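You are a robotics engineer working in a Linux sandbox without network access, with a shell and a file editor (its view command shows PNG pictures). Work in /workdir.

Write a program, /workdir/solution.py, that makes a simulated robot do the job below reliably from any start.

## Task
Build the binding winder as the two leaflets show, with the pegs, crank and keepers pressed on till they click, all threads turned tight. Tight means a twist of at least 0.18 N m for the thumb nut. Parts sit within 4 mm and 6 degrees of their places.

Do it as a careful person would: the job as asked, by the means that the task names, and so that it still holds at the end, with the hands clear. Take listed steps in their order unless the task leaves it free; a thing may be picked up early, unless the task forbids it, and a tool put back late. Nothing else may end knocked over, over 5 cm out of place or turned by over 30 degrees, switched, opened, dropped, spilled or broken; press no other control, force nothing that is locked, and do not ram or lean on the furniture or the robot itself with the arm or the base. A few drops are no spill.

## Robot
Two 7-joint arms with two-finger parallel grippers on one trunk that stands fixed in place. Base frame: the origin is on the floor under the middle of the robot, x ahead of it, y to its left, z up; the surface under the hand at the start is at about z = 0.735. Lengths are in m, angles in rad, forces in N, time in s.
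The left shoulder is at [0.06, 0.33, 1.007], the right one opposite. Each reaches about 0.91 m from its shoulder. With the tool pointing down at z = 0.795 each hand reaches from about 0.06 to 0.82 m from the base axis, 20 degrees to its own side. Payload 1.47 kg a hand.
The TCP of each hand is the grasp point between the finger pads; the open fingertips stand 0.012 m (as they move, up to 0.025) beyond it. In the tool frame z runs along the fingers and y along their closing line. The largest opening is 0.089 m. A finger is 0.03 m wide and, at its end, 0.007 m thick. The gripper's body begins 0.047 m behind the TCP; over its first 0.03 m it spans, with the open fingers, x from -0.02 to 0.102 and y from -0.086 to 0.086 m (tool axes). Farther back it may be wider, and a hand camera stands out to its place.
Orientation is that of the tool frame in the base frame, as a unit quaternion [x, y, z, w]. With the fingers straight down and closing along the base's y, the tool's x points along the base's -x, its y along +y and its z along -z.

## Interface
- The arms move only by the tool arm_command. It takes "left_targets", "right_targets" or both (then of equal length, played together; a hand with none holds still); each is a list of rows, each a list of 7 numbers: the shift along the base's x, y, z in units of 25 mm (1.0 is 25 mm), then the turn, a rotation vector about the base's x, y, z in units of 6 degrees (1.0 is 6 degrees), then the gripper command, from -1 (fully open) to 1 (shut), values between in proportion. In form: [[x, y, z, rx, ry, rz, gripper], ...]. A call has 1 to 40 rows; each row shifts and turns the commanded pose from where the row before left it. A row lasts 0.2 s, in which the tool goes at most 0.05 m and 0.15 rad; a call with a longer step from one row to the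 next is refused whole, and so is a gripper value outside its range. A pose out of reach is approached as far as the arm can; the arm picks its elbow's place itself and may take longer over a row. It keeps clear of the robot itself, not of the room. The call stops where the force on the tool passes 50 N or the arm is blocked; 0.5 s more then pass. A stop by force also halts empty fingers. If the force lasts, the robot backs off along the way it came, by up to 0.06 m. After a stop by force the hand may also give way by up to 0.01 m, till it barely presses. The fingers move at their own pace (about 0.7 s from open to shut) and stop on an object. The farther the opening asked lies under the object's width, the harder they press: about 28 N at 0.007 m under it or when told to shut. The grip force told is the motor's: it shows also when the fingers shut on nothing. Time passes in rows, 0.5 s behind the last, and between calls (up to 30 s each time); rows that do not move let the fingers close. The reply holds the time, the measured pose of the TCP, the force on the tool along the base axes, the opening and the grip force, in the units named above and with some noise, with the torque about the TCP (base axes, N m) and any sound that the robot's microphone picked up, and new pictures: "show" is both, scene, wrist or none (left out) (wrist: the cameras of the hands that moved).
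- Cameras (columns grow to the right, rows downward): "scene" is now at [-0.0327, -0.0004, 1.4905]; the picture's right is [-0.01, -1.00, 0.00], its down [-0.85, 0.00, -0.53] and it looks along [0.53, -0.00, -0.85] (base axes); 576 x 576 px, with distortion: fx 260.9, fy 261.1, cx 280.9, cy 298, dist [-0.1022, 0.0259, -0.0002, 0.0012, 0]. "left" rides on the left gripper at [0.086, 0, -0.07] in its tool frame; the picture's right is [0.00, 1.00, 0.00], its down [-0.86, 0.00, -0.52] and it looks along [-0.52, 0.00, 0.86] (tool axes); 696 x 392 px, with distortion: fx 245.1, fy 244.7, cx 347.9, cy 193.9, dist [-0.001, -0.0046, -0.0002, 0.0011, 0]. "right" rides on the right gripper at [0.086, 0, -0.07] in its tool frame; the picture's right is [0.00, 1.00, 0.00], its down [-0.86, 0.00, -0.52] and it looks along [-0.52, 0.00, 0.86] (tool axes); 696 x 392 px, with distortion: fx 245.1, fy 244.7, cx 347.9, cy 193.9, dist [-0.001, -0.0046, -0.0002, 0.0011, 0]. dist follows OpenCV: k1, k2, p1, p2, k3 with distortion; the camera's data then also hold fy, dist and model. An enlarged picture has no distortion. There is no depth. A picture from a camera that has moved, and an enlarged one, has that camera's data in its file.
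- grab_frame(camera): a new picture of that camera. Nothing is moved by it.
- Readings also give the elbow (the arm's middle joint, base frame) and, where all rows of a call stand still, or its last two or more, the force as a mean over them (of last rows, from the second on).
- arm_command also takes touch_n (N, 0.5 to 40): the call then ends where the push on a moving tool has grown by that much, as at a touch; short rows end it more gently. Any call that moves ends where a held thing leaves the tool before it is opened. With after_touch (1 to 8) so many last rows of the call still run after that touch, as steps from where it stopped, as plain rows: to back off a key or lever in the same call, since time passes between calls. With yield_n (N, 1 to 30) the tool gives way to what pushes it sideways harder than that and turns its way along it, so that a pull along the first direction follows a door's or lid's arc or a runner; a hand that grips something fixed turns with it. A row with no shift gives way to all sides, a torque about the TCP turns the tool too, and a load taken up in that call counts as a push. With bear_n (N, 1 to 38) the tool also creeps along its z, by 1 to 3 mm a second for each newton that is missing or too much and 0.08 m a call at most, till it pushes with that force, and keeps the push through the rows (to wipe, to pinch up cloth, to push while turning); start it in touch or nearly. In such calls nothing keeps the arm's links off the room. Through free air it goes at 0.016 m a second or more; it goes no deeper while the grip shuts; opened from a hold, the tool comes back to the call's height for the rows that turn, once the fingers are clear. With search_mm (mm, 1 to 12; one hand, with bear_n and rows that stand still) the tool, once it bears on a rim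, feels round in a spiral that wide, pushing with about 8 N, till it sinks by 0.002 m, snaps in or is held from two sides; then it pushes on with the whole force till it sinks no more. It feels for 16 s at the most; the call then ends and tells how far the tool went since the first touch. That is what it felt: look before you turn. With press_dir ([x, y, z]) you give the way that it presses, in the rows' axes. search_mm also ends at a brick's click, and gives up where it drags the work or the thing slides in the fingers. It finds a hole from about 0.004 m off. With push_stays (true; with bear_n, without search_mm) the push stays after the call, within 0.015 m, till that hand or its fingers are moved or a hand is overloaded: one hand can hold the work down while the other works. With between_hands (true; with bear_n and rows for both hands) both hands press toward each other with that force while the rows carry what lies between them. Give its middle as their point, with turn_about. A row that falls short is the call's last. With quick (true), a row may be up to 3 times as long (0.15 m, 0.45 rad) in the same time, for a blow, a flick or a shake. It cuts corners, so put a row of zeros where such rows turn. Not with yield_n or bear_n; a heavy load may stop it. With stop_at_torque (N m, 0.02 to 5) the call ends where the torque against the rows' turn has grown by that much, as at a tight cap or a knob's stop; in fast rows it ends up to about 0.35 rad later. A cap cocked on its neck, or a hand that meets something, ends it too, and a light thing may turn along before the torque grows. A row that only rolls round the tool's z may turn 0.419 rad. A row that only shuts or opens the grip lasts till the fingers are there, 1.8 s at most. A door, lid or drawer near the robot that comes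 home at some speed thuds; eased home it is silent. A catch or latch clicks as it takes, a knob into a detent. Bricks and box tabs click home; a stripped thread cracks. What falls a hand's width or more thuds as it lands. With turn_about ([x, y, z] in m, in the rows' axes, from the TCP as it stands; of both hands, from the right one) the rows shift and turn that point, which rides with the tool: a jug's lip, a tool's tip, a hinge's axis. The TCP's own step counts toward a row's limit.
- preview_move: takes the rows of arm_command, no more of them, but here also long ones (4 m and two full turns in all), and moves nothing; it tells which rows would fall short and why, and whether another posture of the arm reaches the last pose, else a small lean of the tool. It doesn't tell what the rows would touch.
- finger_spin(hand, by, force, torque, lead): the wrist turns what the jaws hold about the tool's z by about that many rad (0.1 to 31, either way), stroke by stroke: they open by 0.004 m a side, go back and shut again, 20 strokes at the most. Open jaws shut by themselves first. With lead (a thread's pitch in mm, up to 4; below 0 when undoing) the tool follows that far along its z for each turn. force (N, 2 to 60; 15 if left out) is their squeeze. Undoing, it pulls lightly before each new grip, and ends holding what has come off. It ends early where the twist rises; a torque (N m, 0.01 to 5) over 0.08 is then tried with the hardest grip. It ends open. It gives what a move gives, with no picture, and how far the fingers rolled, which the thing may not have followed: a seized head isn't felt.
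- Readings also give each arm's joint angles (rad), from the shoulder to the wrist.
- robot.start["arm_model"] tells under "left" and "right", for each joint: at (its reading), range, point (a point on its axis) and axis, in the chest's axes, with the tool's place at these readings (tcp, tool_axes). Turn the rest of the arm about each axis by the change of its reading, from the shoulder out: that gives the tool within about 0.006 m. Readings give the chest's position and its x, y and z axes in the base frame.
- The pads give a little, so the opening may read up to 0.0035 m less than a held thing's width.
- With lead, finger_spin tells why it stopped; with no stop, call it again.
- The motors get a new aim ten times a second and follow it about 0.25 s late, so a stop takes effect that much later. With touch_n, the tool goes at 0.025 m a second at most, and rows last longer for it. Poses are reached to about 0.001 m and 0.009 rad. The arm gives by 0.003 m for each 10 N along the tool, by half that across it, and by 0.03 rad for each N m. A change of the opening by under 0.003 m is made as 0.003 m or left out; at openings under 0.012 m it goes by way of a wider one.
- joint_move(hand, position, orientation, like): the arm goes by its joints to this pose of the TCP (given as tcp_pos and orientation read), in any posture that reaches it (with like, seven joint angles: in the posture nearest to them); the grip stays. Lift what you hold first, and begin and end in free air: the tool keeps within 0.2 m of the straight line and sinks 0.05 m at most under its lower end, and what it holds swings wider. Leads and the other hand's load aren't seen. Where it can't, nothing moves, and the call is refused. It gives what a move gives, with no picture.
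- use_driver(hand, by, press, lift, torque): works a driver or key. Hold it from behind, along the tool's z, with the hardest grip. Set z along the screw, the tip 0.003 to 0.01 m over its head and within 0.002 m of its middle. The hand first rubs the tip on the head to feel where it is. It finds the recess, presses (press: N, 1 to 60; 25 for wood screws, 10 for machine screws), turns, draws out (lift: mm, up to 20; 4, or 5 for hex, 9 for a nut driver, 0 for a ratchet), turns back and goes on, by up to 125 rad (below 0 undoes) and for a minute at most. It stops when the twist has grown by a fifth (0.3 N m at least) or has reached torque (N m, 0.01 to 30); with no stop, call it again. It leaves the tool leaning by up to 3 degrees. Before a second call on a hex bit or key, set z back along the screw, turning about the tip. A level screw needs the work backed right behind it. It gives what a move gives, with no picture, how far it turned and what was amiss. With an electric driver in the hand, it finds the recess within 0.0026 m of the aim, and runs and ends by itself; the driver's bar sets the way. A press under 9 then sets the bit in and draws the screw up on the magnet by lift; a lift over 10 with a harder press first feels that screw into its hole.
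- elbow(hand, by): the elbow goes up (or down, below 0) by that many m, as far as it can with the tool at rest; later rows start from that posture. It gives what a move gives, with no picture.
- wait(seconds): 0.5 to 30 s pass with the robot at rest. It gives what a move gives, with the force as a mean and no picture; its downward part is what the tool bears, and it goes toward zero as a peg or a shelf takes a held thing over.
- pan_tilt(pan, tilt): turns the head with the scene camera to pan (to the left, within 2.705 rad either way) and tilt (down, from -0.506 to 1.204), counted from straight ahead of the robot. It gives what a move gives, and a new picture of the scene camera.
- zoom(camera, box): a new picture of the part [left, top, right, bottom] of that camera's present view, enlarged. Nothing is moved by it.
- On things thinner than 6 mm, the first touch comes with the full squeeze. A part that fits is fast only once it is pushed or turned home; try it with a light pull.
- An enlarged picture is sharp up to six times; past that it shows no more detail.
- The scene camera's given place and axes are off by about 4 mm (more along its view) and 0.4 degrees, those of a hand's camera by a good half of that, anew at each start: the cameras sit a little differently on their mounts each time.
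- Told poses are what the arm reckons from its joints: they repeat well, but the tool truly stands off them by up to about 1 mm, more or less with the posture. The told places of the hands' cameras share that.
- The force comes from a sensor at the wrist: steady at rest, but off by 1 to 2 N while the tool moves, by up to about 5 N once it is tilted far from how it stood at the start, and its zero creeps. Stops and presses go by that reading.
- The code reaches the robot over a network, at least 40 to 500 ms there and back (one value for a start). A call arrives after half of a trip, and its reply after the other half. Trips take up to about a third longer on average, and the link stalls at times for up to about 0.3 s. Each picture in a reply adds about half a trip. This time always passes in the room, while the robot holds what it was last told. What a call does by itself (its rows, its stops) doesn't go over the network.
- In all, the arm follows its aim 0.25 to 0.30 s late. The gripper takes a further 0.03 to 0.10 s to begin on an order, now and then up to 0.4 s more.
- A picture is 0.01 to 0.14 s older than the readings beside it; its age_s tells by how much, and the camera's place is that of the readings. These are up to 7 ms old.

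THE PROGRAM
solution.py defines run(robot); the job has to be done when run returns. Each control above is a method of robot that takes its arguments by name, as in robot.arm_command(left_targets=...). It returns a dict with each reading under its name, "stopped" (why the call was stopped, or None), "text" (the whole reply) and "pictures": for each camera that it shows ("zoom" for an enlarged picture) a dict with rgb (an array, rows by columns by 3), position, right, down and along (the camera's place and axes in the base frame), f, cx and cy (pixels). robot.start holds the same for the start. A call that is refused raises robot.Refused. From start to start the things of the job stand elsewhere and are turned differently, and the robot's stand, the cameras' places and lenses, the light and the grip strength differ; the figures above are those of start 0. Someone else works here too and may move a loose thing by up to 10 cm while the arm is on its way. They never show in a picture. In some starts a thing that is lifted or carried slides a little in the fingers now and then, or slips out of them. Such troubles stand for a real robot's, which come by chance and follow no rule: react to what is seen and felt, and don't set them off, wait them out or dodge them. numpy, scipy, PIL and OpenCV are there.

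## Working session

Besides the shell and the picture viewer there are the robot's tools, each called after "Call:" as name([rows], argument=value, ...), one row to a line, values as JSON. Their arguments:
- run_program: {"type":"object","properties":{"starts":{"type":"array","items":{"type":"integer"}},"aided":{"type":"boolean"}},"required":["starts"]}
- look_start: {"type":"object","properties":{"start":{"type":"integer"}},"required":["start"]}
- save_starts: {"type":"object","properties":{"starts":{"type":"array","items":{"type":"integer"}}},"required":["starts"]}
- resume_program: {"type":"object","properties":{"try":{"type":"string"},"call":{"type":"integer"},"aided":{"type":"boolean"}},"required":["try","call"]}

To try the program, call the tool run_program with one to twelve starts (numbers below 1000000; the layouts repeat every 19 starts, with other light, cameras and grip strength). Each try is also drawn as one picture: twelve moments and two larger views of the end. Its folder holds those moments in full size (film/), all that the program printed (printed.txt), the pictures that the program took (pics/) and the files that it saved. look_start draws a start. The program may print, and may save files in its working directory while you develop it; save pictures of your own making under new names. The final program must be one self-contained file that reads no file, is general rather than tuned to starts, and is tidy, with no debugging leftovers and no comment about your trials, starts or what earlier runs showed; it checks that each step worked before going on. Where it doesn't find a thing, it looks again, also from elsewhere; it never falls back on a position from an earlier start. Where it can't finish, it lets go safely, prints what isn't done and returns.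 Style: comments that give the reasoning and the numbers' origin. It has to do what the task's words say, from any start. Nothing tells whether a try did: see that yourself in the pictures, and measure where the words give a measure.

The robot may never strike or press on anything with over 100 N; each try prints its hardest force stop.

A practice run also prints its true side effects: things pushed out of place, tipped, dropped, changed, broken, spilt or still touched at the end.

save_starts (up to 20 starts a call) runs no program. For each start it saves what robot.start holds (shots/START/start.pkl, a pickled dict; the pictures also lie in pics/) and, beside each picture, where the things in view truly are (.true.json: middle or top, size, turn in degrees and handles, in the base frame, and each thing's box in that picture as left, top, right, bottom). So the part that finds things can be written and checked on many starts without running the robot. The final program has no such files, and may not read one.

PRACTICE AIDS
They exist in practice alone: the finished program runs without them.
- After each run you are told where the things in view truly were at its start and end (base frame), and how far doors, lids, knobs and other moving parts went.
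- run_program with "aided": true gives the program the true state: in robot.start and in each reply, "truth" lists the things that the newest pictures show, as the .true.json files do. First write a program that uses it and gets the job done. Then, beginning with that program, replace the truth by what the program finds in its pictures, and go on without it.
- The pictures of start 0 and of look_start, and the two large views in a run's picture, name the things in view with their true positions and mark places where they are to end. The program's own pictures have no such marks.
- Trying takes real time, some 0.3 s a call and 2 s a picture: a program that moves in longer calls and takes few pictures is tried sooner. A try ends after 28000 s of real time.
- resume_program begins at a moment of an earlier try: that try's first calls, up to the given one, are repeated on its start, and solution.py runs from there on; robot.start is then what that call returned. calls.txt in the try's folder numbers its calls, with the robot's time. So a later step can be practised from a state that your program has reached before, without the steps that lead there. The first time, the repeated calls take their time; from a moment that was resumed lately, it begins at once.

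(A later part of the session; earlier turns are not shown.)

```bash
cd /workdir; ls; wc -l src/*; cat runs/013_start3/log.txt | head -60
```

```text
build.sh
dv.py
exp
full.py
furn.pkl
lib.py
mkworlds.py
mont.py
o1.txt
o2.txt
ortho.py
pics
res0.pkl
res1.pkl
runs
shots
sm.py
solution.py
src
start0
t1.py
t2.py
t3.py
t4.py
t5.py
t6.py
t7.py
t7b.py
t8.py
t9.py
tn.py
tn2.py
tp.py
tr.py
v
worlds0.pkl
worlds1.pkl
   121 src/a_head.py
   198 src/b_shapes.py
    95 src/c_view.py
   157 src/d_edges.py
    61 src/e_find.py
   288 src/f_world.py
   358 src/g_arm.py
   262 src/h_grips.py
   177 src/i_rig.py
   217 src/j_eyes.py
   261 src/k_hands.py
   177 src/l_job.py
   101 src/z_dev.py
  2473 total
   1    3.5    . j l 0  [ 362.7  342.5 1146. ] F [0.2, -0.1, -0.2] Tz -0.01 w 88.8 dq 0.04
   2    6.9    . j l 0  [ 330.1  380.3 1179.9] F [0.1, -0.1, -0.1] Tz 0.0 w 88.8 dq 0.03
   3   10.6    . j r 0  [ 372.3 -227.  1136.7] F [-0.1, -0.2, -0.1] Tz -0.01 w 88.8 dq 0.03
   4   14.2    . j r 0  [ 330.2 -310.3 1180.1] F [0.3, -0.4, 0.1] Tz -0.01 w 88.8 dq 0.05
  10   14.2 CALIBRATE_HAND base
  11   22.5    . j l 0  [498.   66.3 959.9] F [0.5, 0.3, 0.0] Tz 0.01 w 88.8 dq 0.01
  12   23.3    . a l 1  [498.   66.7 960. ] F [0.1, 0.0, -0.2] Tz 0.01 w 88.8
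  13   23.3  M0 refind base True share 0.94 moved [-0.9  3.4  1.2] turn [0.1 0.2 0.1]  1s | truth off [-0.   1.   1.6] tilt 0.1/0 yaw 39.3/39.0
  14   26.8    . a l 9  [497.7  66.4 960.2] F [0.1, 0.0, 0.0] Tz 0.01 w 88.8
  16   29.0    . a l 7  [497.7  66.2 959.8] F [0.3, -0.1, -0.2] Tz 0.0 w 88.8
  18   31.2    . a l 7  [497.6  66.2 960. ] F [0.2, -0.2, 0.0] Tz 0.0 w 88.8
  19   31.2       {'scene': (array([0., 0., 0.]), array([0., 0., 0.])), 'right': (array([0., 0., 0.]), array([0., 0., 0.])), 'left': (array([ 1.4, -0.3,  1.3]), array([ 0.1, -0.3, -0.7]))}
  19   31.2 CALIBRATE_HAND block
  20   33.3    . j l 0  [ 329.9  380.1 1179.8] F [0.2, -0.1, 0.0] Tz 0.0 w 88.8 dq 0.03
  21   36.8    . j r 0  [ 418.7 -258.2 1078.9] F [0.2, -0.4, -0.2] Tz 0.0 w 88.8 dq 0.01
  22   40.2    . j r 0  [ 455.8 -193.3  959.9] F [0.1, -0.3, 0.1] Tz -0.01 w 88.8 dq 0.06
  23   41.0    . a r 1  [ 455.7 -193.4  960.2] F [0.0, -0.4, 0.1] Tz -0.01 w 88.8
  24   41.0  M1 refind block True share 0.77 moved [-0.9  3.6 -1.2] turn [ 0.2 -0.8  0.3]  1s | truth off [ 0.   0.5 -0.7] tilt 0.7/0 yaw 90.2/-90.0
  25   43.1    . a r 3  [ 455.7 -193.4  960.2] F [-0.1, -0.4, -0.1] Tz -0.01 w 88.8
  27   45.3    . a r 7  [ 456.4 -193.7  960.1] F [0.0, -0.5, 0.0] Tz -0.01 w 88.8
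  29   47.5    . a r 7  [ 455.9 -193.5  960.1] F [-0.3, -0.2, -0.1] Tz 0.0 w 88.8
  30   47.5 PRINT Looking again: the right camera's views of the block do not agree
  32   50.9    . j r 0  [ 330.1 -310.3 1180. ] F [0.5, -0.2, 0.0] Tz 0.0 w 88.8 dq 0.05
  38   50.9 CALIBRATE_HAND base
  39   59.1    . j l 0  [498.2  66.1 959.6] F [0.0, -0.1, 0.0] Tz 0.0 w 88.8 dq 0.02
  40   60.0    . a l 1  [498.   66.5 959.6] F [0.0, 0.1, 0.1] Tz 0.01 w 88.8
  41   60.0  M2 refind base True share 0.94 moved [-0.6  2.3 -0.2] turn [0.1 0.1 0.2]  1s | truth off [-0.2 -0.2  0.1] tilt 0.0/0 yaw 39.3/39.0
  42   63.7    . a l 9  [497.7  66.1 959.8] F [0.1, 0.0, 0.0] Tz 0.0 w 88.8
  44   65.9    . a l 7  [498.   66.1 959.8] F [0.1, 0.1, -0.1] Tz 0.01 w 88.8
  46   68.1    . a l 7  [497.7  66.2 959.5] F [0.1, 0.0, 0.0] Tz 0.01 w 88.8
  47   68.1       {'scene': (array([0., 0., 0.]), array([0., 0., 0.])), 'right': (array([0., 0., 0.]), array([0., 0., 0.])), 'left': (array([ 1.4, -0.3,  1. ]), array([ 0.2, -0.6, -0.6]))}
  47   68.1 CALIBRATE_HAND block
  48   70.9    . j l 0  [ 329.9  379.6 1180.1] F [0.2, 0.0, -0.2] Tz 0.01 w 88.8 dq 0.03
  49   74.5    . j r 0  [ 419.1 -258.3 1079.3] F [0.3, 0.0, 0.0] Tz -0.01 w 88.8 dq 0.01
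  50   78.0    . j r 0  [ 455.3 -193.3  959.6] F [0.1, -0.2, 0.0] Tz -0.01 w 88.8 dq 0.06
  51   78.8    . a r 1  [ 455.4 -193.4  959.9] F [0.1, -0.1, 0.0] Tz -0.01 w 88.8
  52   78.8  M3 refind block True share 0.77 moved [-0.2  3.4 -1.3] turn [ 0.2 -0.8  0.3]  1s | truth off [ 0.2  0.3 -0.8] tilt 0.6/0 yaw 90.2/-90.0
  53   80.8    . a r 3  [ 455.4 -193.4  959.8] F [0.2, -0.2, 0.1] Tz -0.01 w 88.8
  55   83.0    . a r 7  [ 455.3 -193.   960.1] F [0.1, 0.0, 0.0] Tz 0.0 w 88.8
  57   85.2    . a r 7  [ 455.6 -193.3  959.8] F [0.1, 0.2, 0.0] Tz -0.01 w 88.8
  58   85.2 PRINT Looking again: the right camera's views of the block do not agree
  60   88.5    . j r 0  [ 329.6 -310.3 1180.4] F [0.0, -0.1, 0.5] Tz 0.0 w 88.8 dq 0.04
  66   88.5 CALIBRATE_HAND base
  67   97.4    . j l 0  [497.8  66.2 960. ] F [0.3, 0.1, 0.1] Tz 0.01 w 88.8 dq 0.01
  68   98.3    . a l 1  [497.7  66.1 960. ] F [0.3, 0.2, 0.1] Tz 0.01 w 88.8
  69   98.3  M4 refind base True share 0.94 moved [-1.1  2.7  0.1] turn [0.2 0.1 0.2]  1s | truth off [-0.4  0.1  0.4] tilt 0.1/0 yaw 39.3/39.0
  70  101.7    . a l 9  [497.8  66.7 959.9] F [0.2, 0.2, 0.0] Tz 0.01 w 88.8
  72  104.0    . a l 7  [497.9  67.  959.9] F [0.4, 0.1, 0.0] Tz 0.01 w 88.8
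  74  106.2    . a l 7  [498.1  66.7 959.9] F [0.3, 0.0, -0.1] Tz 0.01 w 88.8
  75  106.2       {'scene': (array([0., 0., 0.]), array([0., 0., 0.])), 'right': (array([0., 0., 0.]), array([0., 0., 0.])), 'left': (array([ 1.5, -0.1,  1.2]), array([ 0.7, -0.4, -1.4]))}
  75  106.2 CALIBRATE_HAND block
  76  108.2    . j l 0  [ 329.4  380.1 1180.1] F [0.1, 0.0, 0.2] Tz 0.0 w 88.8 dq 0.03
  77  111.7    . j r 0  [ 418.6 -257.8 1078.7] F [0.3, -0.2, 0.0] Tz -0.01 w 88.8 dq 0.02
  78  115.1    . j r 0  [ 455.4 -193.5  959.4] F [0.0, -0.3, 0.0] Tz -0.01 w 88.8 dq 0.05
  79  116.0    . a r 1  [ 455.5 -193.5  959.8] F [0.2, -0.3, 0.1] Tz 0.0 w 88.8
  80  116.0  M5 refind block True share 0.77 moved [ 0.1  3.5 -1.2] turn [ 0.2 -0.7  0.2]  1s | truth off [ 0.5  0.3 -0.8] tilt 0.5/0 yaw 90.1/-90.0
  81  118.0    . a r 3  [ 455.5 -193.5  959.8] F [0.1, -0.3, 0.3] Tz 0.0 w 88.8
  83  120.2    . a r 7  [ 455.6 -193.5  960.4] F [0.1, -0.1, 0.0] Tz 0.0 w 88.8
  85  122.4    . a r 7  [ 455.5 -193.3  960.7] F [0.0, -0.1, 0.3] Tz 0.0 w 88.8
  86  122.4 PRINT Looking again: the right camera's views of the block do not agree
```

```bash
cd /workdir; cat src/a_head.py src/c_view.py src/d_edges.py
```

```text
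"""Build the binding winder: load the reel, then fit pegs, uprights, reel and keepers to the base.

Every part has a small solid model.  Parts are found by colour in the head camera and measured by
laying the model's edges onto enlarged pictures of a hand camera.  Grips and arm postures are planned
against the same models.  A part that no hand can take straight to its place is set down on the way.

Lengths are in m and angles in rad; model dimensions are written in mm, as measured in pictures.
A pose is a 4 x 4 matrix.
"""
import contextlib
import functools
import itertools

import cv2
import numpy as np
from scipy.spatial import ConvexHull, cKDTree
from scipy.spatial.transform import Rotation

MM = 0.001
DEG = np.pi / 180
EX, EY, UP = np.eye(3)
HANDS = ("left", "right")
TABLE_Z = 0.735                 # given with the task
BOARD_Z = TABLE_Z + 9 * MM      # top of the grey project board


class Setback(Exception):
    """A step did not work; it is looked at afresh and tried again."""


class GiveUp(Exception):
    """The job cannot be finished."""


# ---------------------------------------------------------------------------------------------
# Poses
# ---------------------------------------------------------------------------------------------

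def norm(v):
    return float(np.linalg.norm(v))


def unit(v):
    return np.asarray(v, float) / max(norm(v), 1e-12)


def rot(vector):
    return cv2.Rodrigues(np.array(vector, float))[0]


def rotvec(R):
    return Rotation.from_matrix(R).as_rotvec()


def angle_between(a, b):
    return float(np.arccos(np.clip(unit(a) @ unit(b), -1, 1)))


def swing(a, b):
    """The least rotation that takes direction a to direction b."""
    axis = np.cross(a, b)
    if norm(axis) < 1e-9:
        axis = np.cross(a, EX if abs(unit(a)[0]) < 0.9 else EY)
    return rot(unit(axis) * angle_between(a, b))


def pose(R=None, p=(0, 0, 0)):
    T = np.eye(4)
    if R is not None:
        T[:3, :3] = R
    T[:3, 3] = p
    return T


def at_mm(x, y, z):
    return pose(p=np.array([x, y, z]) * MM)


def spin(angle):
    return pose(rot(UP * angle))


def inverse(T):
    return pose(T[:3, :3].T, -T[:3, :3].T @ T[:3, 3])


def carry(T, points):
    return np.asarray(points) @ T[:3, :3].T + T[:3, 3]


def shifted(T, shift):
    return pose(T[:3, :3], T[:3, 3] + shift)


def turned(T, R, about):
    """Pose T after the rotation R about a point."""
    return pose(R @ T[:3, :3], R @ (T[:3, 3] - about) + about)


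def yaw_of(T):
    return float(np.arctan2(T[1, 0], T[0, 0]))


def heading(angle):
    return np.array([np.cos(angle), np.sin(angle), 0.0])


def wrap(angle):
    return (angle + np.pi) % (2 * np.pi) - np.pi


def tool_pose(p, closing, along):
    """Tool pose from its closing line (y) and the direction of its fingers (z)."""
    z = unit(along)
    y = unit(closing - z * (closing @ z))
    return pose(np.c_[np.cross(y, z), y, z], p)


def tool_down(p, yaw):
    """Fingers straight down; at yaw 0 the camera is on the robot's side and looks ahead."""
    return tool_pose(p, heading(yaw + np.pi / 2), -UP)


# ---------------------------------------------------------------------------------------------
# Pictures
# ---------------------------------------------------------------------------------------------

class View:
    """An undistorted picture with its camera's pose (axes: right, down, along)."""

    def __init__(self, camera, rgb, told, f, centre):
        self.camera, self.rgb, self.told, self.f, self.centre = camera, rgb, told, f, np.array(centre, float)
        self.T = told               # the told pose once the mount's error is taken off
        self.screens = []           # (solid, pose) of the robot's own pieces that may be in the way
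        self.levels = []

    def in_frame(self, T):
        """The same view, with places counted in the frame T."""
        view = View(self.camera, self.rgb, inverse(T) @ self.T, self.f, self.centre)
        view.screens = [(solid, inverse(T) @ S) for solid, S in self.screens]
        return view

    def project(self, points):
        local = (np.asarray(points) - self.T[:3, 3]) @ self.T[:3, :3]
        return self.f * local[..., :2] / np.maximum(local[..., 2:], 1e-3) + self.centre

    def on_plane(self, pixels, z):
        """Where the rays of these pixels meet the level plane at height z."""
        xy = (np.asarray(pixels, float) - self.centre) / self.f
        rays = np.concatenate([xy, np.ones_like(xy[..., :1])], -1) @ self.T[:3, :3].T
        return self.T[:3, 3] + rays * (z - self.T[2, 3]) / np.minimum(rays[..., 2:], -1e-3)

    def pixel_size(self, point):
        return max((point - self.T[:3, 3]) @ self.T[:3, 2], 0.02) / self.f

    def contains(self, pixels, margin=0):
        h, w = self.rgb.shape[:2]
        return ((pixels >= margin) & (pixels <= np.array([w, h]) - 1 - margin)).all(-1)

    def flatten(self, image, origin, across, down, size):
        """A plane as seen face on: its pixel (0, 0) lies at origin, and across and down are one pixel's steps."""
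        lens = np.array([[self.f, 0, self.centre[0]], [0, self.f, self.centre[1]], [0, 0, 1]])
        warp = lens @ self.T[:3, :3].T @ np.c_[across, down, origin - self.T[:3, 3]]
        return cv2.warpPerspective(image, warp, size, flags=cv2.INTER_LINEAR | cv2.WARP_INVERSE_MAP,
                                   borderMode=cv2.BORDER_REPLICATE)

    def outline(self, corners):
        """The polygon that a convex piece covers, in sixteenths of a pixel."""
        local = (corners - self.T[:3, 3]) @ self.T[:3, :3]
        near = 0.01
        ahead, behind = local[local[:, 2] >= near], local[local[:, 2] < near]
        if not len(ahead):
            return np.full((1, 1, 2), -1600, np.int32)
        cuts = [ahead + (b - ahead) * (near - ahead[:, 2:]) / (b[2] - ahead[:, 2:]) for b in behind]
        local = np.vstack([ahead, *cuts])
        return cv2.convexHull(np.round((self.f * local[:, :2] / local[:, 2:] + self.centre) * 16).astype(np.int32))

    def cover(self, pieces):
        """Mask of the pixels that convex pieces cover, each given by its corners."""
        mask = np.zeros(self.rgb.shape[:2], np.uint8)
        for corners in pieces:
            cv2.fillConvexPoly(mask, self.outline(corners), 1, shift=4)
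        return mask > 0

    def level(self, k):
        """The picture halved k times, as logarithms so that an edge in shadow counts like a lit one."""
        if not self.levels:
            self.levels.append(np.log(cv2.GaussianBlur(self.rgb.astype(np.float32), (0, 0), 0.7) + 20))
        while len(self.levels) <= k:
            self.levels.append(cv2.pyrDown(self.levels[-1]))
        return self.levels[k]


def camera_pose(picture):
    axes = np.c_[picture["right"], picture["down"], picture["along"]]
    return pose(Rotation.from_matrix(axes).as_matrix(), picture["position"])


def stitch(tiles):
    """One large view from enlarged pictures that were taken from the same place."""
    f = min(t.f for t in tiles)
    low = np.min([-t.centre / t.f for t in tiles], 0)
    high = np.max([(np.array(t.rgb.shape[1::-1]) - t.centre) / t.f for t in tiles], 0)
    size, centre = tuple(((high - low) * f).astype(int)), -low * f
    total, weight = np.zeros(size[::-1] + (3,), np.float32), np.zeros(size[::-1], np.float32)
    for tile in tiles:
        warp = np.c_[np.eye(2) * f / tile.f, centre - tile.centre * f / tile.f]
        h, w = tile.rgb.shape[:2]
        # Fading each tile out at its border leaves no seam that could pass for an edge.
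        fade = np.outer(np.minimum(np.arange(h), np.arange(h)[::-1]) + 0.01,
                        np.minimum(np.arange(w), np.arange(w)[::-1]) + 0.01).astype(np.float32)
        fade = cv2.warpAffine(fade, warp, size)
        total += cv2.warpAffine(tile.rgb, warp, size, borderMode=cv2.BORDER_REPLICATE) * fade[..., None]
        weight += fade
    rgb = np.where(weight[..., None] > 0, total / np.maximum(weight, 1e-6)[..., None] + 0.5, 128)
    return View(tiles[0].camera, rgb.astype(np.uint8), tiles[0].told, f, centre)


# ---------------------------------------------------------------------------------------------
# Measuring: a model's edges are laid onto the edges in the pictures
# ---------------------------------------------------------------------------------------------

def visible_edges(view, shape, T, others=()):
    """The model's edge points that the view shows: places, pixels, and normals in the picture."""
    eye = view.T[:3, 3]
    local_eye = carry(inverse(T), eye)
    one, two = (((shape.points - local_eye) * side).sum(1) < 0 for side in shape.sides)
    index = np.nonzero((one != two) | (shape.sharp & one))[0]
    places = carry(T, shape.points[index])
    pixels = view.project(places)
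    shown = view.contains(pixels, 4)
    for solid in shape.solids:
        shown &= ~solid.hides(local_eye, shape.points[index], -0.1 * MM)
    middle = carry(T, shape.centre)
    for solid, S in [*others, *view.screens]:
        centre = carry(S, solid.centre)
        if norm(np.cross(centre - eye, unit(middle - eye))) < solid.radius + shape.radius:
            back = inverse(S)
            shown &= ~solid.hides(carry(back, eye), carry(back, places), 0.8 * MM)
    run = view.project(places + shape.tangents[index] @ T[:3, :3].T * MM) - pixels
    normals = run[:, ::-1] * (1, -1) / np.maximum(np.linalg.norm(run, axis=1, keepdims=True), 1e-9)
    return places[shown], pixels[shown], normals[shown]


def contrast_across(view, level, pixels, normals, steps):
    """How fast the colour changes along each normal, at these steps from its pixel."""
    steps = np.r_[steps[0] - 1, steps, steps[-1] + 1]
    line = pixels[:, None] / 2 ** level + normals[:, None] * steps[:, None]
    beside = (normals[:, ::-1] * (1.5, -1.5))[:, None]
    profile = sum(cv2.remap(view.level(level), (line + k * beside).astype(np.float32), None, cv2.INTER_LINEAR,
                            borderMode=cv2.BORDER_REPLICATE) for k in (-1, 0, 1)) / 3
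    return np.linalg.norm(profile[:, 2:] - profile[:, :-2], axis=2)


def edgeness(contrast):
    """0 for grain and soft shadows, near 1 for a clear edge (a change of 12 % over two pixels gives 0.5)."""
    return contrast ** 2 / (contrast ** 2 + 0.12 ** 2)


def edge_terms(view, shape, T, reach, others=()):
    """How far each edge point lies from the picture's edge (m), how that changes with the pose, and its weight."""
    places, pixels, normals = visible_edges(view, shape, T, others)
    if len(places) < 8:
        return np.zeros(0), np.zeros((0, 6)), np.zeros(0)
    middle = carry(T, shape.centre)
    span = max(reach / view.pixel_size(middle), 1.2)
    level = int(np.clip(np.log2(span / 2), 0, 3))
    span /= 2 ** level
    steps = np.arange(-int(2 * span) - 2, int(2 * span) + 3, dtype=float)
    contrast = contrast_across(view, level, pixels, normals, steps)
    before, here, after = contrast[:, :-2], contrast[:, 1:-1], contrast[:, 2:]
    peaks = (here >= before) & (here > after)
    offsets = steps[1:-1] + np.where(peaks, 0.5 * (after - before) / np.maximum(2 * here - before - after, 1e-6), 0)
    merit = peaks * edgeness(here) * np.exp(-0.5 * (offsets / span) ** 2)
    best = np.arange(len(places)), merit.argmax(1)
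    local = (places - view.T[:3, 3]) @ view.T[:3, :3]
    across = np.c_[normals, -(normals * local[:, :2]).sum(1) / local[:, 2]] @ view.T[:3, :3].T
    return offsets[best] * 2 ** level * local[:, 2] / view.f, np.c_[across, np.cross(places - middle, across)], merit[best]


def edge_information(view, shape, T, reach, others=()):
    """Normal equations of one view, and the share of the model's edges that found an edge."""
    misses, slopes, weights = edge_terms(view, shape, T, reach, others)
    if not len(misses):
        return np.zeros((6, 6)), np.zeros(6), 0.0
    # Neighbouring points err alike, so a view counts as 40 independent ones at the most.
    noise = max(0.3 * reach, 0.6 * view.pixel_size(carry(T, shape.centre)), 0.2 * MM)
    weighted = slopes.T * weights * min(1, 40 / len(misses)) / noise ** 2
    return weighted @ slopes, weighted @ misses, float(weights.mean())


def nudged(T, step, about):
    return shifted(turned(T, rot(step[3:]), about), step[:3])


def near_pose(shape, expected, shift, turn, axes=np.eye(3), pivot=None):
    """What is known beforehand: the pose, to within these shifts of a pivot and turns along the given axes."""
    frame = np.kron(np.eye(2), axes)
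    matrix = frame @ np.diag(1 / np.r_[np.ones(3) * shift, np.ones(3) * turn] ** 2) @ frame.T
    pivot = shape.centre if pivot is None else pivot

    def knowledge(T):
        back = np.r_[carry(expected, pivot) - carry(T, pivot), rotvec(expected[:3, :3] @ T[:3, :3].T)]
        lever = np.eye(6)
        lever[:3, 3:] = np.cross(np.eye(3), T[:3, :3] @ (pivot - shape.centre)).T
        return lever.T @ matrix @ lever, lever.T @ matrix @ back
    return knowledge


def slide_onto_edges(view, shape, T, reach, others=(), normal=UP):
    """Shift the model within a plane to where most of its edges meet edges of the picture."""
    _, pixels, normals = visible_edges(view, shape, T, others)
    if len(pixels) < 8:
        return T
    middle = carry(T, shape.centre)
    span = reach / view.pixel_size(middle)
    level = int(np.clip(np.log2(span / 8), 0, 3))
    n = int(span / 2 ** level) + 1
    edges = edgeness(contrast_across(view, level, pixels, normals, np.arange(-n - 1, n + 2, dtype=float)))
    shifts = np.array([s for s in itertools.product(range(-n, n + 1), repeat=2) if np.hypot(*s) <= n])
    columns = np.round(shifts @ normals.T).astype(int) + n + 1
    merit = edges[np.arange(len(pixels)), columns].mean(1) * (1 - 0.15 * (shifts ** 2).sum(1) / n ** 2)
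    pixel = view.project(middle) + shifts[merit.argmax()] * 2 ** level
    ray = view.T[:3, :3] @ np.r_[(pixel - view.centre) / view.f, 1]
    if abs(unit(ray) @ normal) < 0.4:
        normal = ray
    return shifted(T, view.T[:3, 3] + ray * ((middle - view.T[:3, 3]) @ normal) / (ray @ normal) - middle)


def fit(views, shape, T, knowledge, reach=2.5 * MM, others=()):
    """The pose that suits the views and the knowledge best, and the share of its edges that were found."""
    finest = max(0.35 * MM, min(view.pixel_size(carry(T, shape.centre)) for view in views))
    for stage in [*np.geomspace(max(reach, finest), finest, 9), finest, finest, finest]:
        terms = [edge_information(view, shape, T, stage, others) for view in views]
        matrix, pull = knowledge(T)
        step = np.linalg.solve(matrix + sum(t[0] for t in terms), pull + sum(t[1] for t in terms))
        T = nudged(T, step, carry(T, shape.centre))
    return T, float(np.mean([t[2] for t in terms]))


def best_fit(fits):
    return max(fits, key=lambda fitted: fitted[1])


def calibrate(views, things, shift, turn, first=np.zeros(3)):
    """The error of a camera's mount, from things given as (shape, pose, knowledge) that its views show.

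    Returns the correction in the camera's axes, the things' poses and the share of edges that were found.
    """
    error, poses, size = np.r_[first, 0, 0, 0], [T for _, T, _ in things], 6 + 6 * len(things)
    finest = max(0.35 * MM, views[0].pixel_size(poses[0][:3, 3]))
    for stage in [*np.geomspace(2 * shift, finest, 12), finest, finest]:
        matrix, pull, shares = np.zeros((size, size)), np.zeros(size), []
        matrix[:6, :6] = np.diag(1 / np.repeat([shift, turn], 3) ** 2)
        pull[:6] = -matrix[:6, :6] @ error
        for k, ((shape, _, knowledge), T) in enumerate(zip(things, poses)):
            own = np.eye(6, size, 6 + 6 * k)
            terms = [(own, *knowledge(T))]
            for view in views:
                view.T = view.told @ pose(rot(error[3:]), error[:3])
                # To the picture, a move of the camera is the opposite move of the thing.
                R, lever = view.T[:3, :3], carry(T, shape.centre) - view.T[:3, 3]
                both = own.copy()
                both[:, :6] = -np.block([[R, np.cross(R.T, lever).T], [np.zeros((3, 3)), R]])
                *equations, share = edge_information(view, shape, T, stage)
                terms.append((both, *equations))
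                shares.append(share)
            matrix += sum(J.T @ m @ J for J, m, _ in terms)
            pull += sum(J.T @ p for J, _, p in terms)
        step = np.linalg.solve(matrix, pull).reshape(-1, 6)
        error += step[0]
        poses = [nudged(T, s, carry(T, shape.centre)) for (shape, _, _), T, s in zip(things, poses, step[1:])]
    return pose(rot(error[3:]), error[:3]), poses, float(np.mean(shares))
```

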